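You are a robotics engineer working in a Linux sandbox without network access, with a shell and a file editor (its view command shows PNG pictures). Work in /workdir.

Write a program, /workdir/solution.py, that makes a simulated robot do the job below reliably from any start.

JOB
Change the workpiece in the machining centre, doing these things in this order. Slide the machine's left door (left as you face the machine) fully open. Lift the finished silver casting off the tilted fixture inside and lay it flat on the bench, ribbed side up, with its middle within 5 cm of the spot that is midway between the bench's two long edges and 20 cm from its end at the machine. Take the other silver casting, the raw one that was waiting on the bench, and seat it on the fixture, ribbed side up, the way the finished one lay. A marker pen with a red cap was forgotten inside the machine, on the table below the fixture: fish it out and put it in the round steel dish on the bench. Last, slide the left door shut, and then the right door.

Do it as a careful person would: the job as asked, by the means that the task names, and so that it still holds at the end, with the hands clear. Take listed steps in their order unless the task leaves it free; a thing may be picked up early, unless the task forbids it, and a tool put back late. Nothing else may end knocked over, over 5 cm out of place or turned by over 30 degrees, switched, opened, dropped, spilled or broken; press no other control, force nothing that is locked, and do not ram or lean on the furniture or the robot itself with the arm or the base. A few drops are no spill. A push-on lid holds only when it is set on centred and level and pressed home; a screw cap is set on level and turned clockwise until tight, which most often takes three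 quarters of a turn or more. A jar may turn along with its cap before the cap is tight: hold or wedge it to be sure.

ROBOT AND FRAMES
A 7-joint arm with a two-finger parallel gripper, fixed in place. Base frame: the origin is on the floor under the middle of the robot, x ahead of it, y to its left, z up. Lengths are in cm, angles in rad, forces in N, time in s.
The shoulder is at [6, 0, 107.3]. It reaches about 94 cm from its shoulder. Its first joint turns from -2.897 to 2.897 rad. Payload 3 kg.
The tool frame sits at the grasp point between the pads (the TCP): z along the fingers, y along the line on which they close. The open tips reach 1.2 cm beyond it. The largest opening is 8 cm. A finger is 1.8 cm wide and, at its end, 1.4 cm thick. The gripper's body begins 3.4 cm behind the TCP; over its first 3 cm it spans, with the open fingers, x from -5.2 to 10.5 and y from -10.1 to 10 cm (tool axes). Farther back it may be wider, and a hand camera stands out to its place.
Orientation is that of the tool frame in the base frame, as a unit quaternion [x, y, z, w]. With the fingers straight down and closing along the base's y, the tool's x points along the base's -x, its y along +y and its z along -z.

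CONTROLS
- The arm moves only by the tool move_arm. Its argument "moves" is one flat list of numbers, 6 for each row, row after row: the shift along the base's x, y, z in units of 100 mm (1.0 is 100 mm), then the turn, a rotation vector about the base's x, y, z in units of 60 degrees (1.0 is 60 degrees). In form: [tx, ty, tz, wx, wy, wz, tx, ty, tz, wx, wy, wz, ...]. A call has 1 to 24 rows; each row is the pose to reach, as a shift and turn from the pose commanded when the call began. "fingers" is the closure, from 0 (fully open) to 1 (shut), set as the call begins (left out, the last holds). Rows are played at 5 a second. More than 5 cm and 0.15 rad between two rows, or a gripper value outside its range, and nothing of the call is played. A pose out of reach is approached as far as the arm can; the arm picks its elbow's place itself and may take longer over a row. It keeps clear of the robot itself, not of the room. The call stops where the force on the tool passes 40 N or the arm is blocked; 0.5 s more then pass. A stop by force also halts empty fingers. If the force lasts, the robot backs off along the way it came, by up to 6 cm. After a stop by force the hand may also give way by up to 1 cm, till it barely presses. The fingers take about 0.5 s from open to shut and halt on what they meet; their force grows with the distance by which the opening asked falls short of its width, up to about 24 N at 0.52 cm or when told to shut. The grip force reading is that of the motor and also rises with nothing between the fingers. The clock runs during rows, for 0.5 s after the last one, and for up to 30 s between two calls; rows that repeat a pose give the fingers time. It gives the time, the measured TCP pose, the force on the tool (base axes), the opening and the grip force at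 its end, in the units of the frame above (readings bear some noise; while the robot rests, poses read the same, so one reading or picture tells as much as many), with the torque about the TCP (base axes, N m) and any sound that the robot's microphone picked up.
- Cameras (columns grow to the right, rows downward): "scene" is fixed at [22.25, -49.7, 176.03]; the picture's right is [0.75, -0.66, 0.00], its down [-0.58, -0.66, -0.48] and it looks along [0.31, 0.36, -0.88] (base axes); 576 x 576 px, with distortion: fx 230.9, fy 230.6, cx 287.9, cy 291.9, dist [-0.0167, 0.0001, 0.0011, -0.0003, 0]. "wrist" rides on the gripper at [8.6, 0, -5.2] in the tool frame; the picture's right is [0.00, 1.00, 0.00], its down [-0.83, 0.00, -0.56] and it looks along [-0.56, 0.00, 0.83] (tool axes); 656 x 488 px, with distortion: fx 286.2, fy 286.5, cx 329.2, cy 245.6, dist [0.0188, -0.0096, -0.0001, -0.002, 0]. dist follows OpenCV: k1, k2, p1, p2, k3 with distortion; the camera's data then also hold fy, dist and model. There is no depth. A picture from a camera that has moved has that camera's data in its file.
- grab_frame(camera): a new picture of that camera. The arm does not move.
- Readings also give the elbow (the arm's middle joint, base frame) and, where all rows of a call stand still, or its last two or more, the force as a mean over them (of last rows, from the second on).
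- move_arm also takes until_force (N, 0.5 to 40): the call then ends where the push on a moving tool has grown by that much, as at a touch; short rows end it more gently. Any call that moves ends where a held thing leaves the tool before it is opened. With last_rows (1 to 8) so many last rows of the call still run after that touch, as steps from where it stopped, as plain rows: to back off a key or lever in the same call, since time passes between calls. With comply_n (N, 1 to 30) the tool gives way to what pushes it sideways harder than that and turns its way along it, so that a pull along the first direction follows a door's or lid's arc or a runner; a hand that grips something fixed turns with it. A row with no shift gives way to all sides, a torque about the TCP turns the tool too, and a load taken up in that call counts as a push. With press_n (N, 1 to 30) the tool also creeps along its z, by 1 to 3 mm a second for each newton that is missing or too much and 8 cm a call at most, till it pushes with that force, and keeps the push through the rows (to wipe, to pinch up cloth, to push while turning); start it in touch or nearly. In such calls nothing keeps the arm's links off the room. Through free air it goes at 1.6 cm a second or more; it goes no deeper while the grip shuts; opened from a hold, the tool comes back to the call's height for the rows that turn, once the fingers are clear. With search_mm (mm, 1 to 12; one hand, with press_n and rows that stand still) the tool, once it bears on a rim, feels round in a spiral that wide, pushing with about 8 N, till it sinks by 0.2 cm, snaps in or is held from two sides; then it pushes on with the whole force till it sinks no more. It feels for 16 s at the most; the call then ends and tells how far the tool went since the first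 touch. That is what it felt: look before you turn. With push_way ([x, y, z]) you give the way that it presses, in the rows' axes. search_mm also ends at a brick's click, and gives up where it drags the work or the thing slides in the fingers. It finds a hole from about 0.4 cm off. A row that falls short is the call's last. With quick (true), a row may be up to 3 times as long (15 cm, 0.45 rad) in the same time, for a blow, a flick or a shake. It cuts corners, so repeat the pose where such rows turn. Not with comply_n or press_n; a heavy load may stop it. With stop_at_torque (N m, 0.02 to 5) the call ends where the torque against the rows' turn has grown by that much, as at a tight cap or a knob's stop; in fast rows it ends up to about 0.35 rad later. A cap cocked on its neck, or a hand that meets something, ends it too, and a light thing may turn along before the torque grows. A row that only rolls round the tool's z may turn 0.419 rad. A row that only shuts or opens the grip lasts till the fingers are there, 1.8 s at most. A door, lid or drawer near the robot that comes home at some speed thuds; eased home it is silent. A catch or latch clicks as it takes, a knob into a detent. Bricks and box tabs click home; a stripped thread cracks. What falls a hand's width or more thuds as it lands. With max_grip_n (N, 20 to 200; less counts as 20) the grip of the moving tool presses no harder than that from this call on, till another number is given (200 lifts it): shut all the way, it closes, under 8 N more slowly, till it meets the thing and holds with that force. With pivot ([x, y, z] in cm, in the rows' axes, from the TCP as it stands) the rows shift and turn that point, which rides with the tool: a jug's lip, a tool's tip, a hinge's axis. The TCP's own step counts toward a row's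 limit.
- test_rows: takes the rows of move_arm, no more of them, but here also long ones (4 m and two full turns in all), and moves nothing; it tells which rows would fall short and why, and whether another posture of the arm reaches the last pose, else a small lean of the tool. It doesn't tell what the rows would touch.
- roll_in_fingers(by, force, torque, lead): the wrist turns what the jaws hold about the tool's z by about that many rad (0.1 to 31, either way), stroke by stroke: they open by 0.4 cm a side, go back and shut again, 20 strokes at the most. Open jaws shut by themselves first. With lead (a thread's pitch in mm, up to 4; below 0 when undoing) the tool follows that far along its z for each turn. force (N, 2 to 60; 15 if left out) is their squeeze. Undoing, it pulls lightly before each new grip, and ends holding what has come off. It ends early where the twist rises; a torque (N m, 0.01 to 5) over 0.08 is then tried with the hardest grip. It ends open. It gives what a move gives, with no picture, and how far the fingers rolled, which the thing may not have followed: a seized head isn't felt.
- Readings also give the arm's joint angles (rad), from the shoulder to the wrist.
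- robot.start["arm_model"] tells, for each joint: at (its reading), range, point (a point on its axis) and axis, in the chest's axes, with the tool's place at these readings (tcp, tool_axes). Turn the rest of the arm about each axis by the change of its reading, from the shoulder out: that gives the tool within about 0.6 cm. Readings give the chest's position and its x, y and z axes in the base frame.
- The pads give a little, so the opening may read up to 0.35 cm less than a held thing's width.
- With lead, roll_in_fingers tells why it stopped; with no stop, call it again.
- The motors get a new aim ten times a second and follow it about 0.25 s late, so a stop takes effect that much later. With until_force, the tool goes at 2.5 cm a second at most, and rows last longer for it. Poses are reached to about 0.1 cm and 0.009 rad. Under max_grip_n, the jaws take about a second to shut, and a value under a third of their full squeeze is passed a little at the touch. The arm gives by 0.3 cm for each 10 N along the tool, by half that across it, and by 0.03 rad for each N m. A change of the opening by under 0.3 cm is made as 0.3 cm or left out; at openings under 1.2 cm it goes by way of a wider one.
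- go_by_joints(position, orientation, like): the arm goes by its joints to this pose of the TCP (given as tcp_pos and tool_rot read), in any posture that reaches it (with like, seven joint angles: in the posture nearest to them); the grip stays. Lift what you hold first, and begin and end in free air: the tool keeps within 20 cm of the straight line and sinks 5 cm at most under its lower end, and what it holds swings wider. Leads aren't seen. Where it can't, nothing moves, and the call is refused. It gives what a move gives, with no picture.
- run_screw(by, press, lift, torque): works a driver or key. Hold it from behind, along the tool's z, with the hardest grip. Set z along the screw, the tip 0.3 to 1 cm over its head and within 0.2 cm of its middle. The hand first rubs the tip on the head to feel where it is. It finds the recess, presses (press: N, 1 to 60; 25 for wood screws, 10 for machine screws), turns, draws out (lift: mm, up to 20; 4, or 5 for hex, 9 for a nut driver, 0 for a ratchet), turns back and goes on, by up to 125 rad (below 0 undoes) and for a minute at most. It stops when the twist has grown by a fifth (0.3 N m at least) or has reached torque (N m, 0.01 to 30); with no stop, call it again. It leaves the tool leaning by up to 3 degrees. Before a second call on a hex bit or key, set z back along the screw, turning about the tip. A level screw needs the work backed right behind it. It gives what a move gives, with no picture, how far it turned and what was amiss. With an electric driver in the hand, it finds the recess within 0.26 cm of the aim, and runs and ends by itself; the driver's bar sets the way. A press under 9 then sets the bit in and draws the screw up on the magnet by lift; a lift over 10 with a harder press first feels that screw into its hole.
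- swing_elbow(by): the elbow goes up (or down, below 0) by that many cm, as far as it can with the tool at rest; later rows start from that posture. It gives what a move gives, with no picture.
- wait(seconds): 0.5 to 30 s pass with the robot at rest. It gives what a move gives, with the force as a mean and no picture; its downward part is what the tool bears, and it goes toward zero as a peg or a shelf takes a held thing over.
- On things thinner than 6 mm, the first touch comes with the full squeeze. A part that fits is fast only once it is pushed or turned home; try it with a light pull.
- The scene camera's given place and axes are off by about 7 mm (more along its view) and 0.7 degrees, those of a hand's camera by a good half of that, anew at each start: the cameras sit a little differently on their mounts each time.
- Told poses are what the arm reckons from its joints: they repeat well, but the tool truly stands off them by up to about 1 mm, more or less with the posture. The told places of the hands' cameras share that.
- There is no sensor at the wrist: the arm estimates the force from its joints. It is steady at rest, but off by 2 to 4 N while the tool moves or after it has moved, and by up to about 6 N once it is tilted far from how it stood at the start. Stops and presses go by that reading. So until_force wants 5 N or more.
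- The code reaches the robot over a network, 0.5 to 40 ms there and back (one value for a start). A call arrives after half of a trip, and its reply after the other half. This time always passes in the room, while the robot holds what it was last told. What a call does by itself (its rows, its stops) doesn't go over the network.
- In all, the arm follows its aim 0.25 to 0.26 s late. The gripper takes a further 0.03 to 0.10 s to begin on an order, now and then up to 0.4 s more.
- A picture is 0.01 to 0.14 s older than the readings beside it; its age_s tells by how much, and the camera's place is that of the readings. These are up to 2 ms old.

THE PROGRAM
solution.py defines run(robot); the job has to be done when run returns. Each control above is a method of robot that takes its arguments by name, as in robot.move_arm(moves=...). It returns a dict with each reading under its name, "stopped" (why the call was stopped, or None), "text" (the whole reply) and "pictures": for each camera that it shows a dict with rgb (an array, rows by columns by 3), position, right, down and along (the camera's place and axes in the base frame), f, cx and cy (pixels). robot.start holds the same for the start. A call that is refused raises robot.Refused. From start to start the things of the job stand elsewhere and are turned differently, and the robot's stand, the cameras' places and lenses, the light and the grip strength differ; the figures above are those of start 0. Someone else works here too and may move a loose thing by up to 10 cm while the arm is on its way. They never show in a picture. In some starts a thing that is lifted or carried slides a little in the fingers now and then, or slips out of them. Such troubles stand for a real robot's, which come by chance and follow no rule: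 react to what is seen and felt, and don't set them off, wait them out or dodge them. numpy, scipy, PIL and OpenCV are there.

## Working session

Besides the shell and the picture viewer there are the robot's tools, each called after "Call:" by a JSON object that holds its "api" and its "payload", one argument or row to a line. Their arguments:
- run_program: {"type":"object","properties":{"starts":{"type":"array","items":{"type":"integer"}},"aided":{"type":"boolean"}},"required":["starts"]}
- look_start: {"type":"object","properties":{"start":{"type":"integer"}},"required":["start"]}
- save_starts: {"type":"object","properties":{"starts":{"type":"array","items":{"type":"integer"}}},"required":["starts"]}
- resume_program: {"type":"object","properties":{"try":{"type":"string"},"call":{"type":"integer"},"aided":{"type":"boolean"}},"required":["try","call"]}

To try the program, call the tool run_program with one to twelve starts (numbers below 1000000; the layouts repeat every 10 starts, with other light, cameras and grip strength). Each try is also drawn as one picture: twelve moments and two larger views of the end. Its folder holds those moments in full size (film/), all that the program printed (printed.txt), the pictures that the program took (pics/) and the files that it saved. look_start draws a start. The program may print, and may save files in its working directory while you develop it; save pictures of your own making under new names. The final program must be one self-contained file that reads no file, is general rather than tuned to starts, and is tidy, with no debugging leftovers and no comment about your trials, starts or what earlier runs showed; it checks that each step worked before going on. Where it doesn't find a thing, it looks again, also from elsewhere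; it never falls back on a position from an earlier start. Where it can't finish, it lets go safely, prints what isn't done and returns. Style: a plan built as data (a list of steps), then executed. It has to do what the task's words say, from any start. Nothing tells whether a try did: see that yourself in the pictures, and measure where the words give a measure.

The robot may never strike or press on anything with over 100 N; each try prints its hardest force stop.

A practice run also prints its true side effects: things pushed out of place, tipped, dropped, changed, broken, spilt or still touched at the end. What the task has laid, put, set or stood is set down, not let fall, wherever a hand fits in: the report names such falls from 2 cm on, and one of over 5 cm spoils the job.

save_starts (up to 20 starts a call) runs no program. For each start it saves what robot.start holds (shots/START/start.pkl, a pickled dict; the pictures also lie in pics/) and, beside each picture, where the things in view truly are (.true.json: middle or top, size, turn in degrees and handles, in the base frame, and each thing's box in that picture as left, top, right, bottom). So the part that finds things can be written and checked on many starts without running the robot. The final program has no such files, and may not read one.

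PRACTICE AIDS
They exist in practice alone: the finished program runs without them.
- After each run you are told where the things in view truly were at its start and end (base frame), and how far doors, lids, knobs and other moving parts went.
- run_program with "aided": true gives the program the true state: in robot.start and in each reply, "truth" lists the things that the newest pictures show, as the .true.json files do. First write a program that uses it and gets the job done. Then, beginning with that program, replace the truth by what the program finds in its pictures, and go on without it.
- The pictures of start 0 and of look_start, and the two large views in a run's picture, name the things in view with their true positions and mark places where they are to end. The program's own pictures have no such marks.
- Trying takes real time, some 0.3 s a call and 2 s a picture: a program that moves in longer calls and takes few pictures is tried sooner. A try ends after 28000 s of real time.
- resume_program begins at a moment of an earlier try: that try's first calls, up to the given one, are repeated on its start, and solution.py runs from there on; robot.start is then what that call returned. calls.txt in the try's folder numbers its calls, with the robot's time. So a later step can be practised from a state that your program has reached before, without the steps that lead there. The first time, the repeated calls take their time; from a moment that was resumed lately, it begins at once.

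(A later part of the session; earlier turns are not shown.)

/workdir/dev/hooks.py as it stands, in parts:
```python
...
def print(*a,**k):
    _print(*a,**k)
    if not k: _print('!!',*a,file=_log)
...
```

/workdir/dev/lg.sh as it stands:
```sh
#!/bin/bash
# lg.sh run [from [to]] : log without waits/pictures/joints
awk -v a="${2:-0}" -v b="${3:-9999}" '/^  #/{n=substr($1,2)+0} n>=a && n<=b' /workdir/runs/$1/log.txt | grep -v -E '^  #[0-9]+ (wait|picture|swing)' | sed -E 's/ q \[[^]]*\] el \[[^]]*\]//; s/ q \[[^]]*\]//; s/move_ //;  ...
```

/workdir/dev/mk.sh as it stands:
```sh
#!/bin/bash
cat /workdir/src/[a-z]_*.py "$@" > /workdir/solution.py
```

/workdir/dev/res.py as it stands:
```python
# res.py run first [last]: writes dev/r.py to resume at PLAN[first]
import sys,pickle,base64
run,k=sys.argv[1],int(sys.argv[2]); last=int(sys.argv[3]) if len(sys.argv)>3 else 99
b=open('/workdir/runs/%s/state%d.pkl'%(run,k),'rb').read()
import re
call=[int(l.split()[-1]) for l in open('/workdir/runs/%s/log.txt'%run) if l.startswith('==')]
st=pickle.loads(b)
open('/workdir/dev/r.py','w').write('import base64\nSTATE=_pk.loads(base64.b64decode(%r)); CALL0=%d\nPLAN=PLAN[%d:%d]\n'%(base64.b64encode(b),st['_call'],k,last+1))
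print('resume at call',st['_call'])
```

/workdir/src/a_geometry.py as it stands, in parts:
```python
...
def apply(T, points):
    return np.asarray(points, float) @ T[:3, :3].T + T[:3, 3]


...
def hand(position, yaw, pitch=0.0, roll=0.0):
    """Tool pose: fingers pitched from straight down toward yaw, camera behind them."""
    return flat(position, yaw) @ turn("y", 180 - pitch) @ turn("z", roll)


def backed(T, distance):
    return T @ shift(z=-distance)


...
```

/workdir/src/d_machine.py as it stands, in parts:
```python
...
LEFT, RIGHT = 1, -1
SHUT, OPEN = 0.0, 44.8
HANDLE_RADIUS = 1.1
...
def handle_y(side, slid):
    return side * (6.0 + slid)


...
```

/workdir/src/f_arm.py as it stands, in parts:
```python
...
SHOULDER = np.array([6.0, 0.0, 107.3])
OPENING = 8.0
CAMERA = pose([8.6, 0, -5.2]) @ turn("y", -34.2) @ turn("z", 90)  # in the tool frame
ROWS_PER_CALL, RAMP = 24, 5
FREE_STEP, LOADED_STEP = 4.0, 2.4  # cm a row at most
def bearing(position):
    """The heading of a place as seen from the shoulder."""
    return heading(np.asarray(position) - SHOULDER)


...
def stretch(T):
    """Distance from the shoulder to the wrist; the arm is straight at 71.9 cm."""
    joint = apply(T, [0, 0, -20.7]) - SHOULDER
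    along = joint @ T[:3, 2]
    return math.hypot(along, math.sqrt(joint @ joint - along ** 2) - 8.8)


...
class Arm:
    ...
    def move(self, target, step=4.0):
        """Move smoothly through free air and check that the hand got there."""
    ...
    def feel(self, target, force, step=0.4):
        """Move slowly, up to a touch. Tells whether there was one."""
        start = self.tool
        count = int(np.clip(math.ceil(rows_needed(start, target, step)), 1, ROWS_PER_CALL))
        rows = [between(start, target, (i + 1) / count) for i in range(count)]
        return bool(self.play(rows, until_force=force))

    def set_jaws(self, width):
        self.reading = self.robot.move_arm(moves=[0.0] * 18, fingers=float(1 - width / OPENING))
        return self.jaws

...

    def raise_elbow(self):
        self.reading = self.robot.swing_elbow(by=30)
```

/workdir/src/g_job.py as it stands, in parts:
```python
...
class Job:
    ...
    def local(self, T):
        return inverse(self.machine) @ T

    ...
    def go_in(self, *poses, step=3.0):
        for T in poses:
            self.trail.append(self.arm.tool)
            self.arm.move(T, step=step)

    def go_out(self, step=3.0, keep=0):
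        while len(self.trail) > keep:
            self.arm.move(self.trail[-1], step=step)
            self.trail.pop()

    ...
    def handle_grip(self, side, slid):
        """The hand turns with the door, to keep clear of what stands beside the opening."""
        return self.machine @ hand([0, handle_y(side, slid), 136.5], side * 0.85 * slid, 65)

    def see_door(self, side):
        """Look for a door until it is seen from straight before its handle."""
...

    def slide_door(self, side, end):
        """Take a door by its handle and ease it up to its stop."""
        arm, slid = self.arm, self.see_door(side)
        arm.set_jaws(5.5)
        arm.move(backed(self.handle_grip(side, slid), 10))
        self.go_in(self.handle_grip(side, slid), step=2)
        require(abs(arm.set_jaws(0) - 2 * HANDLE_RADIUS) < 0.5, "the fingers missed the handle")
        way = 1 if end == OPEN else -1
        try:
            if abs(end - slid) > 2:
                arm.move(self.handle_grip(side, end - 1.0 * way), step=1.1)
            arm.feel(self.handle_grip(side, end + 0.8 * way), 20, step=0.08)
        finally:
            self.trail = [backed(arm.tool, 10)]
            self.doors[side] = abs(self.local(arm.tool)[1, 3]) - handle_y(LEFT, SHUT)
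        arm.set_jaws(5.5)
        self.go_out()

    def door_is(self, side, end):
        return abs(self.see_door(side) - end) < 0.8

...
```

```bash
cd /workdir; python3 - <<'E'
import re
p='src/f_arm.py'; s=open(p).read()
s=s.replace('''    def raise_elbow(self):
        self.reading = self.robot.swing_elbow(by=30)
''','''    def raise_elbow(self):
        """With the hand in free air, bring the elbow up into line with shoulder and hand."""
        joints, tool = self.reading["joint angles"], self.tool
        if abs(joints[2]) > 0.25:
            like = [math.radians(bearing(apply(tool, WRIST))), joints[1] * math.cos(joints[2]), 0,
                    joints[3], joints[4], joints[5], joints[6]]
            self.reading = self.robot.go_by_joints(
                position=self.reading["tcp_pos"], orientation=self.reading["tool_rot"], like=like)
''')
s=s.replace('''    joint = apply(T, [0, 0, -20.7]) - SHOULDER''','''    joint = apply(T, WRIST) - SHOULDER''')
s=s.replace('''OPENING = 8.0
''','''OPENING = 8.0
WRIST = (0, 0, -20.7)  # in the tool frame
''')
open(p,'w').write(s)
p='src/g_job.py'; s=open(p).read()
a=s.index('    def slide_door'); b=s.index('    def door_is')
s=s[:a]+'''    def slide_door(self, side, end):
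        """Take a door's handle loosely between the fingers and ease it up to its stop."""
        arm, slid = self.arm, self.see_door(side)
        way = 1 if end == OPEN else -1
        arm.raise_elbow()
        arm.set_jaws(5.5)
        arm.move(backed(self.handle_grip(side, slid), 10))
        self.go_in(self.handle_grip(side, slid), step=2)
        try:
            arm.set_jaws(2 * HANDLE_RADIUS + 0.7)
            if abs(end - slid) > 2:
                arm.move(self.handle_grip(side, end - 0.6 * way), step=1.1)
            arm.feel(self.handle_grip(side, end + 1.3 * way), 20, step=0.08)
        finally:
            self.trail = [backed(arm.tool, 10)]
            self.doors[side] = abs(self.local(arm.tool)[1, 3]) - handle_y(LEFT, SHUT)
            arm.set_jaws(5.5)
        self.go_out()

'''+s[b:]
open(p,'w').write(s)
E
cd dev; python3 res.py 017_start2 6; ./mk.sh hooks.py r.py
```

```text
resume at call 172
```

Call:
{"api": "resume_program", "payload": {
  "try": "017_start2",
  "call": 172,
  "aided": true
}}

```text
start 2: the program ran to its end; ended at 424 s after 36 calls; force stops 1, the hardest at 40 N; side effects: none; picture: runs/018_start2/film.png
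truly, at the start (base frame, cm): left machine door middle [62.4, 13.1, 145.3], slid to 0.0 (shut 0.0, open 44.8); timing cover casting middle [78.7, -30.8, 125.5], turned -135.0 degrees; robot bench top [36.4, 112.1, 72.0], turned -135.0 degrees; raw timing cover middle [24.2, 80.7, 73.5], turned 39.0 degrees; fixture seat top [79.3, -31.5, 124.3], turned -135.0 degrees; marker pen middle [61.9, -24.0, 92.9], turned -86.0 degrees; chip dish middle [47.4, 41.7, 74.1], turned -135.0 degrees; right machine door middle [-8.3, -57.6, 145.3], slid to 44.8 (shut 0.0, open 44.8)
truly, at the end (base frame, cm): left machine door middle [62.4, 13.1, 145.3], slid to -0.0 (shut 0.0, open 44.8); raw timing cover middle [78.7, -30.8, 125.5], turned -135.0 degrees; fixture seat top [79.3, -31.5, 124.3], turned -135.0 degrees; right machine door middle [23.4, -25.9, 145.3], slid to -0.0 (shut 0.0, open 44.8)
truly, parts that move: left machine door slides from 0 (shut) to 448 (open) mm: 0 at the start, 0 to 448 on the way, -0 at the end; right machine door slides from 0 (shut) to 448 (open) mm: 448 at the start, -0 to 448 on the way, -0 at the end; front fixture clamp turns from 0 (shut) to 72 (open) degrees: 72 at the start, 72 to 72 on the way, 72 at the end; front piston rod slides from 0 (shut) to 13 (open) mm: 13.3 at the start, 13.3 to 13.3 on the way, 13.3 at the end; right fixture clamp turns from 0 (shut) to 72 (open) degrees: 72 at the start, 72 to 72 on the way, 72 at the end; tilting fixture turns from 0 (shut) to 35 (open) degrees: 35 at the start, 35 to 35 on the way, 35 at the end; left fixture clamp turns from 0 (shut) to 72 (open) degrees: 72 at the start, 72 to 72 on the way, 72 at the end; right piston rod slides from 0 (shut) to 13 (open) mm: 13.3 at the start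, 13.3 to 13.3 on the way, 13.3 at the end
The job is done.
```

```bash
cd /workdir; grep -v -E 'wait |picture' runs/018_start2/log.txt | cut -c1-200; grep -n -i "go_by" runs/018_start2/calls.txt | cut -c1-300
```

```text
== shut the left door | call 172
  #1 move_ t=345.2 [42.45, 48.75, 112.0] F [0.4, 0.1, -1.4] w 2.76 0.1 q [ 2.   0.3 -1.2  1.7  0.3  1.3  0.5] el [-33. -10. 136.]  
  #2 go_by t=347.6 [42.44, 48.74, 111.95] F [0.7, 1.6, -2.4] w 2.76 0.2 q [ 1.1  0.2 -0.2  1.7  0.   1.2  0.7] el [-26.  -9. 137.]  
  #3 move_ t=351.0 [62.26, 35.88, 140.26] F [0.5, 1.7, 0.1] w 2.76 0.1 q [ 0.9  0.  -0.2  1.5 -0.7  1.   1. ] el [-23. -12. 138.]  
    > find_door 44.75 | 0.50
  #6 move_ t=353.4 [62.22, 35.89, 140.29] F [0.3, 0.1, 1.3] w 5.48 0.1 q [ 0.9  0.  -0.2  1.5 -0.7  1.   1. ] el [-23. -12. 138.]  
  #7 move_ t=355.1 [65.74, 35.33, 140.8] F [-1.9, 3.0, 1.9] w 5.48 0.0 q [ 0.9  0.1 -0.3  1.5 -1.   0.9  1.2] el [-23. -12. 138.]  
  #8 move_ t=357.4 [74.68, 34.17, 136.48] F [-1.2, 3.3, 1.3] w 5.48 0.1 q [ 0.8  0.3 -0.3  1.3 -0.8  0.7  1.1] el [-22.  -5. 135.]  
  #9 move_ t=358.8 [74.67, 34.18, 136.42] F [-0.9, 2.3, 3.3] w 2.88 0.1 q [ 0.8  0.3 -0.3  1.3 -0.8  0.7  1.1] el [-22.  -5. 135.]  
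  #10 move_ t=362.9 [64.1, 24.63, 136.27] F [4.1, 14.0, -0.2] w 3.02 6.0 q [ 0.9 -0.1 -0.3  1.8 -1.1  0.9  1.3] el [-22. -18. 140.]  
  #11 move_ t=367.0 [53.69, 13.74, 136.53] F [2.1, 13.5, 1.0] w 3.0 5.7 q [ 0.9 -0.5 -0.2  2.1 -1.2  1.3  1.4] el [-22. -30. 139.]  
  #12 move_ t=371.2 [43.44, 2.93, 136.5] F [5.7, 12.0, 0.6] w 2.98 4.6 q [ 0.8 -0.8 -0.1  2.4 -1.2  1.5  1.5] el [-23. -40. 135.]  
  #13 move_ t=376.7 [42.46, 1.98, 136.5] F [7.4, 7.4, 2.1] w 2.96 4.0 q [ 0.8 -0.9 -0.1  2.4 -1.2  1.5  1.5] el [-23. -41. 134.] row 24: the force on the tool changed b 
  #14 move_ t=378.9 [42.49, 2.0, 136.49] F [1.6, 2.5, 1.2] w 5.48 0.0 q [ 0.8 -0.9 -0.1  2.4 -1.2  1.5  1.5] el [-23. -41. 134.]  
  #15 move_ t=381.0 [36.08, 8.32, 140.72] F [1.7, 2.2, 0.0] w 5.48 0.0 q [ 0.8 -0.8  0.1  2.2 -1.1  1.7  1.5] el [-25. -40. 135.]  
  #16 move_ t=382.7 [33.41, 11.4, 140.23] F [1.2, 2.1, 0.1] w 5.48 0.1 q [ 0.8 -0.8  0.1  2.1 -0.9  1.8  1.5] el [-24. -39. 136.]  
    > find_door -0.30 | 0.60
== shut the right door | call 190
  #19 move_ t=386.9 [20.8, -10.6, 145.06] F [-0.3, 1.7, 0.0] w 5.48 0.0 q [ 0.9 -1.  -0.3  1.6 -0.4  2.5  0.7] el [-18. -44. 131.]  
  #20 go_by t=389.2 [20.78, -10.61, 145.05] F [0.1, 0.5, -0.8] w 5.48 0.0 q [-0.  -0.8 -0.2  1.7 -0.2  2.3  0. ] el [-35. -35. 135.]  
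  #21 move_ t=393.1 [1.02, -24.61, 140.25] F [1.8, 0.9, 0.5] w 5.48 0.2 q [-0.2 -1.6 -0.2  2.4 -1.   1.7  0.7] el [-50. -40. 114.]  
    > find_door 44.95 | 0.53
  #24 move_ t=395.3 [1.04, -24.59, 140.26] F [1.7, 1.0, 0.5] w 5.48 0.0 q [-0.2 -1.6 -0.2  2.4 -1.   1.7  0.7] el [-50. -40. 114.]  
  #25 move_ t=397.1 [1.3, -28.22, 140.76] F [-1.0, 0.1, 0.7] w 5.48 0.1 q [-0.2 -1.7 -0.3  2.5 -1.2  1.5  0.7] el [-50. -42. 111.]  
  #26 move_ t=399.6 [2.31, -37.28, 136.43] F [2.0, 2.5, -2.2] w 5.48 0.1 q [-0.3 -1.6 -0.5  2.5 -1.4  1.2  0.7] el [-51. -40. 114.]  
  #27 move_ t=400.9 [2.31, -37.28, 136.44] F [2.0, 2.4, -2.1] w 2.88 0.1 q [-0.3 -1.6 -0.5  2.5 -1.4  1.2  0.7] el [-51. -40. 114.]  
  #28 move_ t=405.0 [12.25, -26.8, 136.58] F [-14.9, 0.2, -1.4] w 3.08 7.5 q [-0.3 -1.6 -0.3  2.6 -1.1  1.3  0.7] el [-50. -40. 114.]  
  #29 move_ t=409.2 [23.25, -16.57, 136.56] F [-9.6, 0.8, -0.5] w 3.0 4.8 q [-0.1 -1.5 -0.1  2.6 -0.8  1.2  0.8] el [-48. -41. 118.]  
  #30 move_ t=413.3 [33.97, -6.16, 136.49] F [-8.6, -2.1, 1.4] w 3.02 5.1 q [-0.  -1.3  0.1  2.6 -0.8  1.   1. ] el [-44. -41. 125.]  
  #31 move_ t=417.4 [34.36, -5.74, 136.48] F [-6.2, -2.3, 1.2] w 3.0 3.9 q [-0.  -1.2  0.1  2.6 -0.8  1.   1. ] el [-44. -41. 125.] row 18: the force on the tool changed b 
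  #32 move_ t=419.6 [34.33, -5.78, 136.49] F [1.2, 1.9, -0.8] w 5.52 0.1 q [-0.  -1.3  0.1  2.6 -0.8  1.   1. ] el [-44. -41. 125.]  
  #33 move_ t=421.7 [28.22, 0.84, 140.67] F [0.1, 2.1, 1.9] w 5.52 0.0 q [ 0.  -1.3  0.3  2.5 -0.6  1.3  0.9] el [-45. -42. 123.]  
  #34 move_ t=423.4 [25.4, 3.38, 140.17] F [1.2, 2.3, 1.0] w 5.52 0.0 q [ 0.  -1.3  0.3  2.3 -0.5  1.5  0.9] el [-45. -41. 124.]  
    > find_door 0.30 | 0.68
!! The job is done.
174:174 347.6 s go_by_joints
192:192 389.2 s go_by_joints
```

```bash
cd /workdir/dev; ./mk.sh hooks.py; cat > sum.sh <<'E'
#!/bin/bash
# sum.sh run-prefix : troubles, slides and truth changes
for d in /workdir/runs/$1_start*; do echo "--- $(basename $d) grip $(grep -m1 -oE 'w 1\.[23][0-9]* [0-9.]+' $d/log.txt)"; grep -E '^!!|sound|heard' $d/log.txt | cut -c1-170; grep -E 'held:|==' $d/log.txt | awk '/==/{if(s)print "   z:",s; s=""} /held/{gsub(/[][]/," "); s=s" "$7"/"$10}END{if(s)print "   z:",s}'; done
E
chmod +x sum.sh; ./sum.sh 017
```

```text
--- 017_start0 grip w 1.3 24.1
!! The job is done.
   z:  0.94/-1.37 0.99/-1.01
   z:  0.95/-2.13 0.93/-2.26 0.94/-3.78 0.94/-3.92 0.97/-4.24
--- 017_start1 grip w 1.3 33.3
!! The job is done.
   z:  0.91/-1.51 1.14/-4.86
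   z:  0.93/-0.73 1.11/-4.15 1.49/-8.87 1.47/-8.9 1.45/-9.1
--- 017_start2 grip w 1.3 39.5
!! Trouble with 'open the left door': stopped in row 13: the force on the tool passed its limit at 40 N (the readings are from after the stop); the commanded pose is now 
!! Trouble with 'shut the left door': stopped in row 9: the force on the tool passed its limit at 40 N (the readings are from after the stop); the commanded pose is now t
!! Trouble with 'shut the left door': stopped in row 6: the force on the tool passed its limit at 40 N (the readings are from after the stop); the commanded pose is now t
!! Trouble with 'shut the right door': the arm fell short of a pose
!! Trouble with 'shut the right door': the arm fell short of a pose
!! Trouble with 'shut the right door': the arm fell short of a pose
!! Trouble with 'shut the right door': the arm fell short of a pose
!! Trouble with 'shut the right door': the arm fell short of a pose
!! Not done: shut the right door.
   z:  1.06/0.15 1.24/-3.13
   z:  1.07/-0.64 1.01/-0.72 1.05/-0.88 1.06/-0.91 1.03/-0.92
--- 017_start3 grip w 1.29 30.5
!! The job is done.
   z:  0.94/-1.17 1.07/-3.24
   z:  0.94/0.25 1.11/-3.26 1.13/-3.74 1.15/-3.78 1.13/-3.78
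```

Call:
{"api": "run_program", "payload": {
  "starts": [4,5,6,7,8,9],
  "aided": true
}}

```text
start 4: the program ran to its end; ended at 410 s after 203 calls; force stops 0; side effects: none; picture: runs/019_start4/film.png
truly, at the start (base frame, cm): left machine door middle [62.4, 13.1, 145.3], slid to 0.0 (shut 0.0, open 44.8); timing cover casting middle [78.7, -30.8, 125.5], turned -135.0 degrees; robot bench top [36.4, 112.1, 72.0], turned -135.0 degrees; raw timing cover middle [19.1, 77.2, 73.5], turned -135.0 degrees; fixture seat top [79.3, -31.5, 124.3], turned -135.0 degrees; marker pen middle [69.9, -16.8, 92.9], turned 178.0 degrees; chip dish middle [47.4, 41.7, 74.1], turned -135.0 degrees; right machine door middle [-8.3, -57.6, 145.3], slid to 44.8 (shut 0.0, open 44.8)
truly, at the end (base frame, cm): left machine door middle [62.4, 13.1, 145.3], slid to -0.0 (shut 0.0, open 44.8); robot bench top [36.4, 112.1, 72.0], turned -135.0 degrees; raw timing cover middle [78.7, -30.8, 125.5], turned -135.0 degrees; fixture seat top [79.3, -31.5, 124.3], turned -135.0 degrees; right machine door middle [23.4, -25.9, 145.3], slid to -0.0 (shut 0.0, open 44.8)
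truly, parts that move: left machine door slides from 0 (shut) to 448 (open) mm: 0 at the start, 0 to 448 on the way, -0 at the end; right machine door slides from 0 (shut) to 448 (open) mm: 448 at the start, -0 to 448 on the way, -0 at the end; front fixture clamp turns from 0 (shut) to 72 (open) degrees: 72 at the start, 72 to 72 on the way, 72 at the end; front piston rod slides from 0 (shut) to 13 (open) mm: 13.3 at the start, 13.3 to 13.3 on the way, 13.3 at the end; right fixture clamp turns from 0 (shut) to 72 (open) degrees: 72 at the start, 72 to 72 on the way, 72 at the end; tilting fixture turns from 0 (shut) to 35 (open) degrees: 35 at the start, 35 to 35 on the way, 35 at the end; left fixture clamp turns from 0 (shut) to 72 (open) degrees: 72 at the start, 72 to 72 on the way, 72 at the end; right piston rod slides from 0 (shut) to 13 (open) mm: 13.3 at the start, 13.3 to 13.3 on the way, 13.3 at the end
The job is done.

start 5: the program ran to its end; ended at 438 s after 225 calls; force stops 0; side effects: none; picture: runs/019_start5/film.png
truly, at the start (base frame, cm): left machine door middle [62.4, 13.1, 145.3], slid to 0.0 (shut 0.0, open 44.8); timing cover casting middle [78.7, -30.8, 125.5], turned -135.0 degrees; robot bench top [36.4, 112.1, 72.0], turned -135.0 degrees; raw timing cover middle [19.1, 77.2, 73.5], turned -135.0 degrees; fixture seat top [79.3, -31.5, 124.3], turned -135.0 degrees; marker pen middle [62.6, -21.0, 92.9], turned -114.0 degrees; chip dish middle [47.4, 41.7, 74.1], turned -135.0 degrees; right machine door middle [-8.3, -57.6, 145.3], slid to 44.8 (shut 0.0, open 44.8)
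truly, at the end (base frame, cm): left machine door middle [62.4, 13.1, 145.3], slid to -0.0 (shut 0.0, open 44.8); timing cover casting middle [59.4, 66.4, 73.5], turned -65.0 degrees; raw timing cover middle [78.7, -30.8, 125.5], turned -135.0 degrees; fixture seat top [79.3, -31.5, 124.3], turned -135.0 degrees; chip dish middle [47.4, 41.7, 74.1], turned -135.0 degrees; right machine door middle [23.4, -25.9, 145.3], slid to -0.0 (shut 0.0, open 44.8)
truly, parts that move: left machine door slides from 0 (shut) to 448 (open) mm: 0 at the start, 0 to 448 on the way, -0 at the end; right machine door slides from 0 (shut) to 448 (open) mm: 448 at the start, -0 to 448 on the way, -0 at the end; front fixture clamp turns from 0 (shut) to 72 (open) degrees: 72 at the start, 72 to 72 on the way, 72 at the end; front piston rod slides from 0 (shut) to 13 (open) mm: 13.3 at the start, 13.3 to 13.3 on the way, 13.3 at the end; right fixture clamp turns from 0 (shut) to 72 (open) degrees: 72 at the start, 72 to 72 on the way, 72 at the end; tilting fixture turns from 0 (shut) to 35 (open) degrees: 35 at the start, 35 to 35 on the way, 35 at the end; left fixture clamp turns from 0 (shut) to 72 (open) degrees: 72 at the start, 72 to 72 on the way, 72 at the end; right piston rod slides from 0 (shut) to 13 (open) mm: 13.3 at the start, 13.3 to 13.3 on the way, 13.3 at the end
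The job is done.

start 6: the program ran to its end; ended at 162 s after 83 calls; force stops 0; side effects: none; picture: runs/019_start6/film.png
truly, at the start (base frame, cm): left machine door middle [62.4, 13.1, 145.3], slid to 0.0 (shut 0.0, open 44.8); timing cover casting middle [78.7, -30.8, 125.5], turned -135.0 degrees; robot bench top [36.4, 112.1, 72.0], turned -135.0 degrees; raw timing cover middle [25.7, 82.0, 73.5], turned -39.0 degrees; fixture seat top [79.3, -31.5, 124.3], turned -135.0 degrees; marker pen middle [67.3, -18.0, 92.9], turned -2.0 degrees; chip dish middle [47.4, 41.7, 74.1], turned -135.0 degrees; right machine door middle [-8.3, -57.6, 145.3], slid to 44.8 (shut 0.0, open 44.8)
truly, at the end (base frame, cm): left machine door middle [94.1, 44.8, 145.3], slid to 44.8 (shut 0.0, open 44.8); timing cover casting middle [60.4, 68.0, 73.5], turned -71.0 degrees; robot bench top [36.4, 112.1, 72.0], turned -135.0 degrees; raw timing cover middle [25.7, 82.0, 73.5], turned -39.0 degrees; fixture seat top [79.3, -31.5, 124.3], turned -135.0 degrees; marker pen middle [67.3, -18.0, 92.9], turned -2.0 degrees; chip dish middle [47.4, 41.7, 74.1], turned -135.0 degrees; right machine door middle [-8.3, -57.6, 145.3], slid to 44.8 (shut 0.0, open 44.8)
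truly, parts that move: left machine door slides from 0 (shut) to 448 (open) mm: 0 at the start, 0 to 448 on the way, 448 at the end; right machine door slides from 0 (shut) to 448 (open) mm: 448 at the start, 448 to 448 on the way, 448 at the end; front fixture clamp turns from 0 (shut) to 72 (open) degrees: 72 at the start, 72 to 72 on the way, 72 at the end; front piston rod slides from 0 (shut) to 13 (open) mm: 13.3 at the start, 13.3 to 13.3 on the way, 13.3 at the end; right fixture clamp turns from 0 (shut) to 72 (open) degrees: 72 at the start, 72 to 72 on the way, 72 at the end; tilting fixture turns from 0 (shut) to 35 (open) degrees: 35 at the start, 35 to 35 on the way, 35 at the end; left fixture clamp turns from 0 (shut) to 72 (open) degrees: 72 at the start, 72 to 72 on the way, 72 at the end; right piston rod slides from 0 (shut) to 13 (open) mm: 13.3 at the start, 13.3 to 13.3 on the way, 13.3 at the end
Trouble with 'lay the finished casting on the bench': the casting met something above the bench
Trouble with 'lay the finished casting on the bench': the finished casting lies out of reach
Trouble with 'lay the finished casting on the bench': the finished casting lies out of reach
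Trouble with 'lay the finished casting on the bench': the finished casting lies out of reach
Trouble with 'lay the finished casting on the bench': the finished casting lies out of reach
Not done: lay the finished casting on the bench; seat the raw casting on the fixture; put the pen in the dish; shut the left door; shut the right door.

start 7: the program ran to its end; ended at 380 s after 186 calls; force stops 1, the hardest at 40 N; side effects: none; picture: runs/019_start7/film.png
truly, at the start (base frame, cm): left machine door middle [62.4, 6.0, 145.3], slid to 0.0 (shut 0.0, open 44.8); timing cover casting middle [78.7, -37.9, 125.5], turned -135.0 degrees; robot bench top [36.4, 105.0, 72.0], turned -135.0 degrees; raw timing cover middle [19.1, 70.1, 73.5], turned -135.0 degrees; fixture seat top [79.3, -38.6, 124.3], turned -135.0 degrees; marker pen middle [62.6, -30.5, 92.9], turned -87.0 degrees; chip dish middle [47.4, 34.6, 74.1], turned -135.0 degrees; right machine door middle [-8.3, -64.7, 145.3], slid to 44.8 (shut 0.0, open 44.8)
truly, at the end (base frame, cm): left machine door middle [62.4, 6.0, 145.3], slid to -0.0 (shut 0.0, open 44.8); timing cover casting middle [60.8, 60.9, 73.5], turned -112.0 degrees; raw timing cover middle [78.7, -37.9, 125.5], turned -135.0 degrees; fixture seat top [79.3, -38.6, 124.3], turned -135.0 degrees; chip dish middle [47.4, 34.7, 74.1], turned -136.0 degrees; right machine door middle [23.4, -33.0, 145.3], slid to -0.0 (shut 0.0, open 44.8)
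truly, parts that move: left machine door slides from 0 (shut) to 448 (open) mm: 0 at the start, 0 to 448 on the way, -0 at the end; right machine door slides from 0 (shut) to 448 (open) mm: 448 at the start, -0 to 448 on the way, -0 at the end; front fixture clamp turns from 0 (shut) to 72 (open) degrees: 72 at the start, 72 to 72 on the way, 72 at the end; front piston rod slides from 0 (shut) to 13 (open) mm: 13.3 at the start, 13.3 to 13.3 on the way, 13.3 at the end; right fixture clamp turns from 0 (shut) to 72 (open) degrees: 72 at the start, 72 to 72 on the way, 72 at the end; tilting fixture turns from 0 (shut) to 35 (open) degrees: 35 at the start, 35 to 35 on the way, 35 at the end; left fixture clamp turns from 0 (shut) to 72 (open) degrees: 72 at the start, 72 to 72 on the way, 72 at the end; right piston rod slides from 0 (shut) to 13 (open) mm: 13.3 at the start, 13.3 to 13.3 on the way, 13.3 at the end
The job is done.

start 8: the program ran to its end; ended at 399 s after 199 calls; force stops 0; side effects: none; picture: runs/019_start8/film.png
truly, at the start (base frame, cm): left machine door middle [62.4, 6.0, 145.3], slid to 0.0 (shut 0.0, open 44.8); timing cover casting middle [78.7, -37.9, 125.5], turned -135.0 degrees; robot bench top [36.4, 105.0, 72.0], turned -135.0 degrees; raw timing cover middle [19.1, 70.1, 73.5], turned -135.0 degrees; fixture seat top [79.3, -38.6, 124.3], turned -135.0 degrees; marker pen middle [69.2, -24.8, 92.9], turned 127.0 degrees; chip dish middle [47.4, 34.6, 74.1], turned -135.0 degrees; right machine door middle [-8.3, -64.7, 145.3], slid to 44.8 (shut 0.0, open 44.8)
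truly, at the end (base frame, cm): left machine door middle [62.4, 6.0, 145.3], slid to -0.0 (shut 0.0, open 44.8); timing cover casting middle [60.5, 60.7, 73.5], turned -82.0 degrees; raw timing cover middle [78.7, -37.9, 125.5], turned -135.0 degrees; fixture seat top [79.3, -38.6, 124.3], turned -135.0 degrees; chip dish middle [47.4, 34.7, 74.1], turned -135.0 degrees; right machine door middle [23.4, -33.0, 145.3], slid to -0.0 (shut 0.0, open 44.8)
truly, parts that move: left machine door slides from 0 (shut) to 448 (open) mm: 0 at the start, 0 to 448 on the way, -0 at the end; right machine door slides from 0 (shut) to 448 (open) mm: 448 at the start, -0 to 448 on the way, -0 at the end; front fixture clamp turns from 0 (shut) to 72 (open) degrees: 72 at the start, 72 to 72 on the way, 72 at the end; front piston rod slides from 0 (shut) to 13 (open) mm: 13.3 at the start, 13.3 to 13.3 on the way, 13.3 at the end; right fixture clamp turns from 0 (shut) to 72 (open) degrees: 72 at the start, 72 to 72 on the way, 72 at the end; tilting fixture turns from 0 (shut) to 35 (open) degrees: 35 at the start, 35 to 35 on the way, 35 at the end; left fixture clamp turns from 0 (shut) to 72 (open) degrees: 72 at the start, 72 to 72 on the way, 72 at the end; right piston rod slides from 0 (shut) to 13 (open) mm: 13.3 at the start, 13.3 to 13.3 on the way, 13.3 at the end
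Trouble with 'shut the right door': stopped in row 7: the arm was blocked (arm near the robot's body); the commanded pose is now the measured one
Trouble with 'shut the right door': stopped in row 4: the arm was blocked (arm near the robot's body); the commanded pose is now the measured one
Trouble with 'shut the right door': stopped in row 1: the arm was blocked (forearm on the robot's body); the commanded pose is now the measured one
Trouble with 'shut the right door': stopped in row 6: the arm was blocked (arm near the robot's body); the commanded pose is now the measured one
The job is done.

start 9: the program ran to its end; ended at 414 s after 207 calls; force stops 0; side effects: none; picture: runs/019_start9/film.png
truly, at the start (base frame, cm): left machine door middle [62.4, 6.1, 145.3], slid to 0.0 (shut 0.0, open 44.8); timing cover casting middle [78.7, -37.8, 125.5], turned -135.0 degrees; robot bench top [36.4, 105.0, 72.0], turned -135.0 degrees; raw timing cover middle [19.1, 70.1, 73.5], turned -135.0 degrees; fixture seat top [79.3, -38.6, 124.3], turned -135.0 degrees; marker pen middle [50.9, -37.9, 92.9], turned -127.0 degrees; chip dish middle [47.4, 34.7, 74.1], turned -135.0 degrees; right machine door middle [-8.3, -64.7, 145.3], slid to 44.8 (shut 0.0, open 44.8)
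truly, at the end (base frame, cm): left machine door middle [62.4, 6.1, 145.3], slid to -0.0 (shut 0.0, open 44.8); timing cover casting middle [60.2, 60.2, 73.5], turned -72.0 degrees; robot bench top [36.4, 105.0, 72.0], turned -135.0 degrees; raw timing cover middle [78.8, -37.8, 125.5], turned -135.0 degrees; fixture seat top [79.3, -38.6, 124.3], turned -135.0 degrees; chip dish middle [47.4, 34.7, 74.1], turned -135.0 degrees; right machine door middle [23.4, -33.0, 145.3], slid to -0.0 (shut 0.0, open 44.8)
truly, parts that move: left machine door slides from 0 (shut) to 448 (open) mm: 0 at the start, 0 to 448 on the way, -0 at the end; right machine door slides from 0 (shut) to 448 (open) mm: 448 at the start, -0 to 448 on the way, -0 at the end; front fixture clamp turns from 0 (shut) to 72 (open) degrees: 72 at the start, 72 to 72 on the way, 72 at the end; front piston rod slides from 0 (shut) to 13 (open) mm: 13.3 at the start, 13.3 to 13.3 on the way, 13.3 at the end; right fixture clamp turns from 0 (shut) to 72 (open) degrees: 72 at the start, 72 to 72 on the way, 72 at the end; tilting fixture turns from 0 (shut) to 35 (open) degrees: 35 at the start, 35 to 35 on the way, 35 at the end; left fixture clamp turns from 0 (shut) to 72 (open) degrees: 72 at the start, 72 to 72 on the way, 72 at the end; right piston rod slides from 0 (shut) to 13 (open) mm: 13.3 at the start, 13.3 to 13.3 on the way, 13.3 at the end
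The job is done.
```

```bash
cd /workdir/dev; ./sum.sh 019; ./lg.sh 019_start6 54 90
```

```text
--- 019_start4 grip w 1.3 25.7
!! The job is done.
   z:  0.98/-0.95 1.02/-0.73
   z:  0.97/-1.81 1./-1.81 1.02/-2.32 1.01/-2.3 1.01/-2.68
--- 019_start5 grip w 1.29 35.6
!! The job is done.
   z:  0.94/-0.45 0.93/-0.31
   z:  0.92/-0.39 0.9/-0.42 0.93/-0.61 0.96/-0.5 0.97/-0.53
--- 019_start6 grip w 1.29 20.4
!! Trouble with 'lay the finished casting on the bench': the casting met something above the bench
!! Trouble with 'lay the finished casting on the bench': the finished casting lies out of reach
!! Trouble with 'lay the finished casting on the bench': the finished casting lies out of reach
!! Trouble with 'lay the finished casting on the bench': the finished casting lies out of reach
!! Trouble with 'lay the finished casting on the bench': the finished casting lies out of reach
!! Not done: lay the finished casting on the bench; seat the raw casting on the fixture; put the pen in the dish; shut the left door; shut the right door.
   z:  0.99/-1.04 1.08/-0.55
--- 019_start7 grip w 1.28 28.9
  #163 move_ t=330.7 [42.32, -5.05, 136.48] F [7.3, 6.5, 0.3] w 3.08 4.6 q [ 0.6 -1.  -0.2  2.4 -1.2  1.3  1.4] el [-32. -38. 132.] row 22: the force on the tool changed 
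!! The job is done.
   z:  0.88/-0.11 1.52/-6.28
   z:  0.88/-0.43 0.88/-0.35 1.09/-2.61 1.08/-2.65 1.09/-2.86
--- 019_start8 grip w 1.29 43.0
!! Trouble with 'shut the right door': stopped in row 7: the arm was blocked (arm near the robot's body); the commanded pose is now the measured one
!! Trouble with 'shut the right door': stopped in row 4: the arm was blocked (arm near the robot's body); the commanded pose is now the measured one
!! Trouble with 'shut the right door': stopped in row 1: the arm was blocked (forearm on the robot's body); the commanded pose is now the measured one
!! Trouble with 'shut the right door': stopped in row 6: the arm was blocked (arm near the robot's body); the commanded pose is now the measured one
!! The job is done.
   z:  0.9/-0.84 0.93/-0.88
   z:  0.91/-1.35 0.92/-1.32 0.89/-1.42 0.89/-1.46 0.89/-1.43
--- 019_start9 grip w 1.3 45.0
  #202 move_ t=406.5 [34.26, -12.78, 136.5] F [-6.7, -7.1, 2.6] w 3.0 5.1 q [-1.  -1.4  0.4  2.7  0.5  0.7 -0.1] el [-57.  -6. 119.] row 24: the force on the tool changed
!! The job is done.
   z:  0.92/-0.45 0.95/-0.48
   z:  0.92/-2.12 0.91/-2.28 0.94/-2.34 0.93/-2.3 0.96/-2.4
 > casting_in_fingers T[ 76.21 -28.41 130.93] yaw -134.6 tilt 31.2 | 0.79
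 held: tcp in casting [ 2.53 -1.39 0.99] [-1.41 -3.46 -1.04]
 truth: timing cover casting [74.8 -26.8 133.4] -135.0 35
 #55 t=106.5 [71.82 -27.39 133.47] F [-1.6 0.7 -15.6] w 1.33 19.9 
 truth: timing cover casting [53.6 1.4 133.4] -135.0 35
 #56 t=110.8 [50.57 0.81 133.49] F [-1.7 0.0 -13.8] w 1.33 19.4 
 truth: timing cover casting [46.2 25.2 133.8] -81.0 1
 #57 t=114.7 [45.27 22.45 134.97] F [0.4 0.1 -15.5] w 1.29 19.8 
 > landing T[59.28 64.31 74.49] yaw 3.2 tilt 16.5 | 13
 truth: timing cover casting [42.5 51.3 110.9] -76.0 1
 #58 t=119.2 [41.8 48.44 112.0] F [0.9 0.1 -13.8] w 1.29 20.5 
 #59 go_by t=120.2 [41.84 48.46 112.01] F [0.0 1.2 -14.5] w 1.29 20.2 
 truth: timing cover casting [60.2 67.2 88.2] -78.0 16
 #60 t=124.5 [59.23 64.26 88.55] F [0.4 0.9 -12.6] w 1.29 20.2 
 > casting_in_fingers T[60.27 67.1 88.1 ] yaw -78.5 tilt 16.0 | 0.75
 held: tcp in casting [ 2.53 -1.37 1.08] [-0.65 -0.27 -0.55]
 > landing T[59.29 64.32 74.58] yaw 3.8 tilt 16.7 | 16
 #63 t=128.0 [59.24 64.29 88.51] F [-0.5 0.4 -13.3] w 1.29 20.2 
 truth: timing cover casting [60.3 67.3 81.7] -78.0 16
 #64 t=130.9 [59.33 64.4 82.01] F [0.8 0.0 -13.9] w 1.29 20.0 
 truth: timing cover casting [60.4 68.0 73.5] -71.0 0
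 #65 t=135.0 [59.3 64.47 76.38] F [0.7 0.7 1.8] w 0.0 15.8 row 18: the force on the tool changed b 
!! Trouble with 'lay the finished casting on the bench': the casting met something above the bench
 #67 t=139.9 [59.17 64.13 87.69] F [0.3 1.1 -1.6] w 0.0 15.4 
 #68 t=145.1 [50.85 55.66 105.6] F [-0.2 0.8 -2.2] w 0.0 15.8 
 > search_casting T[60.39 67.83 73.5 ] yaw -72.0 tilt 0.0 | 0.58
 > casting_near T[60.42 68. 73.4 ] yaw -71.5 tilt 0.1 | 0.87
!! Trouble with 'lay the finished casting on the bench': the finished casting lies out of reach
 #72 t=149.6 [50.63 55.79 105.65] F [0.5 1.0 -2.0] w 0.0 16.1 
 > search_casting T[60.47 67.91 73.5 ] yaw -71.0 tilt 0.0 | 0.59
 > casting_near T[60.45 67.98 73.4 ] yaw -71.5 tilt 0.1 | 0.86
!! Trouble with 'lay the finished casting on the bench': the finished casting lies out of reach
 #76 t=154.1 [50.71 55.72 105.65] F [0.0 1.0 -2.1] w 0.0 16.3 
 > search_casting T[60.39 67.83 73.5 ] yaw -72.0 tilt 0.0 | 0.60
 > casting_near T[60.43 67.98 73.41] yaw -71.5 tilt 0.1 | 0.86
!! Trouble with 'lay the finished casting on the bench': the finished casting lies out of reach
 #80 t=158.6 [50.63 55.79 105.57] F [-0.4 0.9 -2.2] w 0.0 16.6 
 > search_casting T[60.39 68.13 73.5 ] yaw -71.0 tilt 0.0 | 0.59
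 > casting_near T[60.45 68.04 73.41] yaw -71.5 tilt 0.1 | 0.88
!! Trouble with 'lay the finished casting on the bench': the finished casting lies out of reach
!! Not done: lay the finished casting on the bench; seat the raw casting on the fixture; put the pen in the dish; shut the left door; shut the right d
```

```bash
cd /workdir; grep -n "passed its" runs/019_start7/log.txt | cut -c1-200; sed -n '/== shut the left/,$p' runs/019_start8/log.txt | grep -v -E 'wait |picture' | cut -c1-190 | sed -n '12,60p'
```

```text
  #157 move_ t=320.4 [42.97, -4.42, 136.54] F [3.7, 10.7, -2.0] w 3.0 4.5 q [ 0.5 -1.  -0.1  2.4 -1.2  1.2  1.3] el [-35. -37. 132.]  
  #158 move_ t=324.9 [42.25, -5.19, 136.54] F [1.6, -1.6, -3.1] w 3.95 0.1 q [ 0.5 -1.  -0.1  2.5 -1.2  1.3  1.3] el [-35. -37. 132.] row 20: the force on the tool changed b 
  #159 move_ t=326.2 [42.24, -5.19, 136.54] F [1.5, -1.6, -3.2] w 5.55 0.0 q [ 0.5 -1.  -0.1  2.5 -1.2  1.3  1.3] el [-35. -37. 132.]  
  #160 move_ t=328.3 [35.86, 1.35, 140.74] F [1.6, 0.7, -2.7] w 5.55 0.2 q [ 0.5 -1.   0.1  2.4 -1.   1.5  1.3] el [-36. -38. 131.]  
  #161 move_ t=330.1 [33.14, 3.96, 140.22] F [0.7, -1.8, -1.5] w 5.55 0.0 q [ 0.5 -1.   0.1  2.3 -0.8  1.6  1.2] el [-36. -37. 132.]  
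    > find_door 0.25 | 0.57
== shut the right door | call 163
  #164 move_ t=334.0 [20.59, -18.17, 145.06] F [1.6, -1.5, 0.3] w 5.55 0.1 q [ 0.6 -0.9 -0.4  1.6 -0.5  2.4  0.6] el [-30. -37. 133.]  
  #165 go_by t=336.2 [20.6, -18.14, 145.06] F [0.5, -1.6, -0.9] w 5.55 0.1 q [-0.3 -0.7 -0.2  1.6 -0.2  2.2  0. ] el [-41. -24. 137.]  
  #166 move_ t=340.6 [0.78, -32.42, 140.26] F [0.9, -1.1, -0.9] w 5.55 0.0 q [-1.4 -1.1 -0.2  2.4 -0.1  0.9 -0.1] el [-51.  -4. 128.]  
    > find_door 44.85 | 0.45
  #169 move_ t=342.8 [0.81, -32.41, 140.26] F [1.0, -0.9, -0.7] w 5.55 0.1 q [-1.4 -1.1 -0.2  2.4 -0.1  0.9 -0.1] el [-51.  -4. 128.]  
  #170 move_ t=344.5 [1.26, -36.06, 140.67] F [2.3, 0.0, -1.9] w 5.55 0.0 q [-1.4 -1.1 -0.3  2.5 -0.1  0.6 -0.1] el [-51.  -5. 129.]  
  #171 move_ t=346.9 [2.34, -44.99, 136.56] F [1.1, 0.4, -1.8] w 5.55 0.1 q [-1.3 -0.8 -0.3  2.5 -0.1  0.3 -0.1] el [-46.  -9. 135.]  
  #172 move_ t=348.2 [2.34, -44.99, 136.57] F [1.1, 0.5, -1.7] w 2.94 0.1 q [-1.3 -0.8 -0.3  2.5 -0.1  0.3 -0.1] el [-46.  -9. 135.]  
  #173 move_ t=352.3 [12.21, -34.58, 136.59] F [-13.5, 2.0, -3.5] w 3.12 6.9 q [-1.3 -1.1 -0.1  2.6  0.   0.6 -0.2] el [-52.  -5. 128.]  
  #174 move_ t=356.4 [23.04, -24.11, 136.6] F [-12.5, -2.3, -0.7] w 3.1 6.0 q [-1.2 -1.3  0.1  2.7  0.2  0.7 -0.1] el [-56.  -5. 122.]  
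  #175 move_ t=360.6 [33.57, -13.7, 136.48] F [-9.4, -4.2, -0.2] w 3.08 4.8 q [-1.  -1.4  0.4  2.7  0.5  0.7 -0.1] el [-57.  -6. 120.]  
  #176 move_ t=366.3 [34.38, -12.9, 136.46] F [-7.4, -5.0, -1.7] w 2.98 4.7 q [-1.  -1.4  0.4  2.7  0.5  0.7 -0.1] el [-57.  -6. 120.] row 24: the force on the tool changed b 
  #177 move_ t=368.5 [34.34, -12.93, 136.46] F [1.1, 0.1, -1.9] w 5.49 0.1 q [-1.  -1.4  0.4  2.7  0.5  0.7 -0.1] el [-57.  -6. 120.]  
  #178 move_ t=370.3 [29.84, -8.06, 139.62] F [1.3, -1.0, -2.9] w 5.49 0.1 q [-1.  -1.6  0.3  2.6  0.4  0.9 -0.1] el [-59.  -7. 115.] row 7: the arm was blocked (arm near th 
!! Trouble with 'shut the right door': stopped in row 7: the arm was blocked (arm near the robot's body); the commanded pose is now the measured one
  #180 move_ t=372.6 [29.07, -7.61, 139.95] F [-0.5, -1.3, -1.0] w 5.49 0.0 q [-1.  -1.6  0.3  2.6  0.4  1.  -0.1] el [-59.  -7. 115.] row 4: the arm was blocked (arm near th 
!! Trouble with 'shut the right door': stopped in row 4: the arm was blocked (arm near the robot's body); the commanded pose is now the measured one
  #182 move_ t=375.3 [27.9, -6.68, 140.79] F [0.7, 0.0, -1.5] w 5.49 0.1 q [-1.  -1.6  0.3  2.6  0.4  1.  -0.1] el [-60.  -7. 114.]  
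  #183 move_ t=376.0 [27.9, -6.65, 140.8] F [0.7, -0.3, -1.6] w 5.49 0.1 q [-1.  -1.6  0.3  2.6  0.4  1.  -0.1] el [-60.  -7. 114.] row 1: the arm was blocked (forearm on  
!! Trouble with 'shut the right door': stopped in row 1: the arm was blocked (forearm on the robot's body); the commanded pose is now the measured one
  #185 move_ t=378.6 [25.89, -4.67, 140.36] F [0.5, 0.0, -1.7] w 5.49 0.0 q [-1.  -1.6  0.2  2.5  0.4  1.2 -0.1] el [-59.  -7. 115.] row 6: the arm was blocked (arm near th 
!! Trouble with 'shut the right door': stopped in row 6: the arm was blocked (arm near the robot's body); the commanded pose is now the measured one
  #187 move_ t=381.1 [25.25, -3.97, 140.25] F [0.8, -0.7, -2.7] w 5.49 0.0 q [-1.1 -1.6  0.2  2.4  0.4  1.3 -0.1] el [-59.  -6. 115.]  
    > find_door -0.15 | 0.62
  #190 move_ t=383.3 [25.26, -3.96, 140.25] F [0.8, -0.8, -2.7] w 5.49 0.1 q [-1.1 -1.6  0.2  2.4  0.4  1.3 -0.1] el [-59.  -6. 115.]  
  #191 move_ t=385.1 [27.59, -6.75, 140.75] F [-0.6, -0.7, -4.1] w 5.49 0.1 q [-1.1 -1.6  0.3  2.6  0.4  1.  -0.1] el [-59.  -5. 114.]  
  #192 move_ t=387.6 [34.05, -13.01, 136.51] F [1.3, -0.3, -3.0] w 5.49 0.1 q [-1.1 -1.4  0.4  2.7  0.6  0.7 -0.2] el [-57.  -4. 119.]  
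  #193 move_ t=388.9 [34.05, -13.01, 136.51] F [1.3, -0.1, -3.0] w 2.89 0.0 q [-1.1 -1.4  0.4  2.7  0.6  0.7 -0.2] el [-57.  -4. 119.]  
  #194 move_ t=392.5 [34.29, -12.82, 136.49] F [-3.5, -5.4, -2.6] w 2.96 2.6 q [-1.1 -1.4  0.4  2.7  0.6  0.7 -0.2] el [-57.  -5. 119.] row 14: the force on the tool changed b 
  #195 move_ t=394.2 [34.3, -12.81, 136.49] F [1.1, -0.7, -2.7] w 5.51 0.1 q [-1.1 -1.4  0.4  2.7  0.6  0.7 -0.2] el [-57.  -5. 119.]  
  #196 move_ t=396.3 [27.95, -6.41, 140.8] F [0.9, -2.0, -2.1] w 5.51 0.1 q [-1.1 -1.6  0.3  2.6  0.5  1.  -0.1] el [-59.  -5. 114.]  
  #197 move_ t=398.1 [25.26, -3.99, 140.22] F [0.7, 0.6, -1.6] w 5.51 0.0 q [-1.  -1.6  0.2  2.4  0.4  1.3 -0.1] el [-59.  -6. 115.]  
    > find_door -0.15 | 0.65
!! The job is done.
```

```bash
cd /workdir; grep -n -B3 -A3 "force on the tool p" runs/019_start7/log.txt | cut -c1-200; grep -E "w 3\.[3-9]" runs/019_start7/log.txt | head -3| cut -c1-200; for r in 017_start0 017_start1 017_start3 019_start4 019_start5 019_start7 019_start9; do echo $r; sed -n '/== shut the right/,$p' runs/$r/log.txt | grep -E 'move_|go_by|swing' | sed -E 's/.* q /q /' | cut -c1-70 | sed -n '3p;6p;12p;$p'; done; ls runs/019_start8/film
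```

```text
118-  #81 picture
119-    > casting_near T[19.07 70.06 73.54] yaw -135.0 tilt 0.1 | 0.75
120-  #82 move_ t=164.3 [16.29, 69.28, 76.89] F [0.7, -1.8, -0.6] w 2.56 0.1 q [ 1.3  0.9  0.2  1.5 -0.2  0.7 -0.7] el [-44.   9. 121.]  
121:  #83 move_ t=166.7 [16.27, 69.21, 74.45] F [0.4, -1.1, -0.4] w 2.56 0.1 q [ 1.3  0.9  0.2  1.5 -0.2  0.7 -0.7] el [-45.   9. 119.] row 10: the force on the tool passed it 
122-  #84 move_ t=168.0 [16.29, 69.22, 74.45] F [1.3, -2.5, -0.2] w 1.28 29.0 q [ 1.3  0.9  0.2  1.5 -0.2  0.7 -0.7] el [-45.   9. 119.]  
123-      truth: raw timing cover [19.1, 70.1, 77.3] -134.0 0
124-  #85 move_ t=172.3 [16.33, 69.21, 78.28] F [0.5, -0.3, -12.9] w 1.28 28.9 q [ 1.3  0.9  0.2  1.5 -0.2  0.7 -0.7] el [-44.   9. 122.]  
  #124 move_ t=252.2 [62.45, -27.17, 93.58] F [0.2, 1.5, -0.8] w 3.68 0.0 q [-0.5  0.3  0.   2.1 -1.1  0.4  1.7] el [-13. -11. 135.]  
017_start0
q [-1.4 -1.1 -0.2  2.4 -0.1  0.9 -0.1] el [-50.  -3. 128.]  
q [-1.3 -0.8 -0.3  2.5 -0.1  0.3 -0.2] el [-46.  -9. 134.]  
q [-1.  -1.4  0.4  2.7  0.5  0.7 -0.1] el [-57.  -6. 119.]  
q [-1.1 -1.6  0.2  2.4  0.4  1.3 -0.1] el [-59.  -6. 115.]  
017_start1
q [-1.4 -1.1 -0.2  2.4 -0.1  0.9 -0.1] el [-51.  -4. 128.]  
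q [-1.3 -0.8 -0.3  2.5 -0.1  0.3 -0.1] el [-46. -10. 134.]  
q [-1.  -1.4  0.4  2.7  0.5  0.7 -0.1] el [-57.  -6. 119.]  
q [-1.  -1.6  0.2  2.4  0.4  1.3 -0. ] el [-59.  -7. 115.]  
017_start3
q [-0.2 -1.6 -0.2  2.4 -1.   1.7  0.6] el [-51. -39. 114.]  
q [-0.3 -1.6 -0.6  2.5 -1.4  1.2  0.7] el [-51. -39. 114.]  
q [-0.  -1.3  0.1  2.6 -0.8  1.   1. ] el [-44. -40. 125.]  
q [ 0.  -1.3  0.3  2.4 -0.4  1.5  0.9] el [-45. -41. 123.]  
019_start4
q [-0.2 -1.6 -0.2  2.4 -1.   1.7  0.6] el [-50. -39. 114.]  
q [-0.3 -1.6 -0.6  2.5 -1.4  1.2  0.7] el [-51. -39. 114.]  
q [-0.  -1.3  0.1  2.6 -0.8  1.   1. ] el [-44. -40. 125.]  
q [ 0.1 -1.3  0.3  2.3 -0.5  1.5  0.9] el [-45. -41. 124.]  
019_start5
q [-0.3 -1.6 -0.2  2.4 -1.   1.7  0.6] el [-51. -39. 114.]  
q [-0.3 -1.6 -0.6  2.5 -1.4  1.2  0.7] el [-51. -39. 114.]  
q [-0.  -1.3  0.1  2.6 -0.8  1.   1. ] el [-44. -40. 125.]  
q [ 0.1 -1.3  0.3  2.3 -0.5  1.5  0.9] el [-45. -41. 124.]  
019_start7
q [-1.4 -1.1 -0.2  2.4 -0.1  0.9 -0.1] el [-51.  -3. 128.]  
q [-1.3 -0.8 -0.3  2.5 -0.1  0.3 -0.1] el [-46.  -9. 134.]  
q [-1.  -1.4  0.4  2.7  0.5  0.7 -0.1] el [-57.  -6. 120.]  
q [-1.1 -1.6  0.2  2.4  0.4  1.3 -0.1] el [-59.  -6. 115.]  
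019_start9
q [-1.4 -1.1 -0.2  2.4 -0.1  0.9 -0.1] el [-50.  -3. 128.]  
q [-1.3 -0.8 -0.3  2.5 -0.1  0.3 -0.1] el [-46.  -9. 134.]  
q [-1.  -1.4  0.4  2.7  0.5  0.7 -0.1] el [-57.  -6. 120.]  
q [-1.  -1.6  0.2  2.4  0.3  1.3 -0. ] el [-59.  -7. 115.]  
00_0s.png
01_24s.png
02_40s.png
03_65s.png
04_91s.png
05_119s.png
06_144s.png
07_180s.png
08_223s.png
09_279s.png
10_330s.png
11_399s.png
```

```bash
cd /workdir; python3 - <<'E'
import cv2,numpy as np
a=[cv2.imread('/workdir/runs/019_start8/film/%s.png'%n) for n in ('00_0s','11_399s')]
print(a[0].shape)
a=[cv2.resize(((x/255.)**0.6*255).astype(np.uint8)[40:400,60:360],None,fx=2,fy=2,interpolation=cv2.INTER_CUBIC) for x in a]
cv2.imwrite('/workdir/v/a.png',np.hstack(a))
E
```

```text
(400, 640, 3)
```

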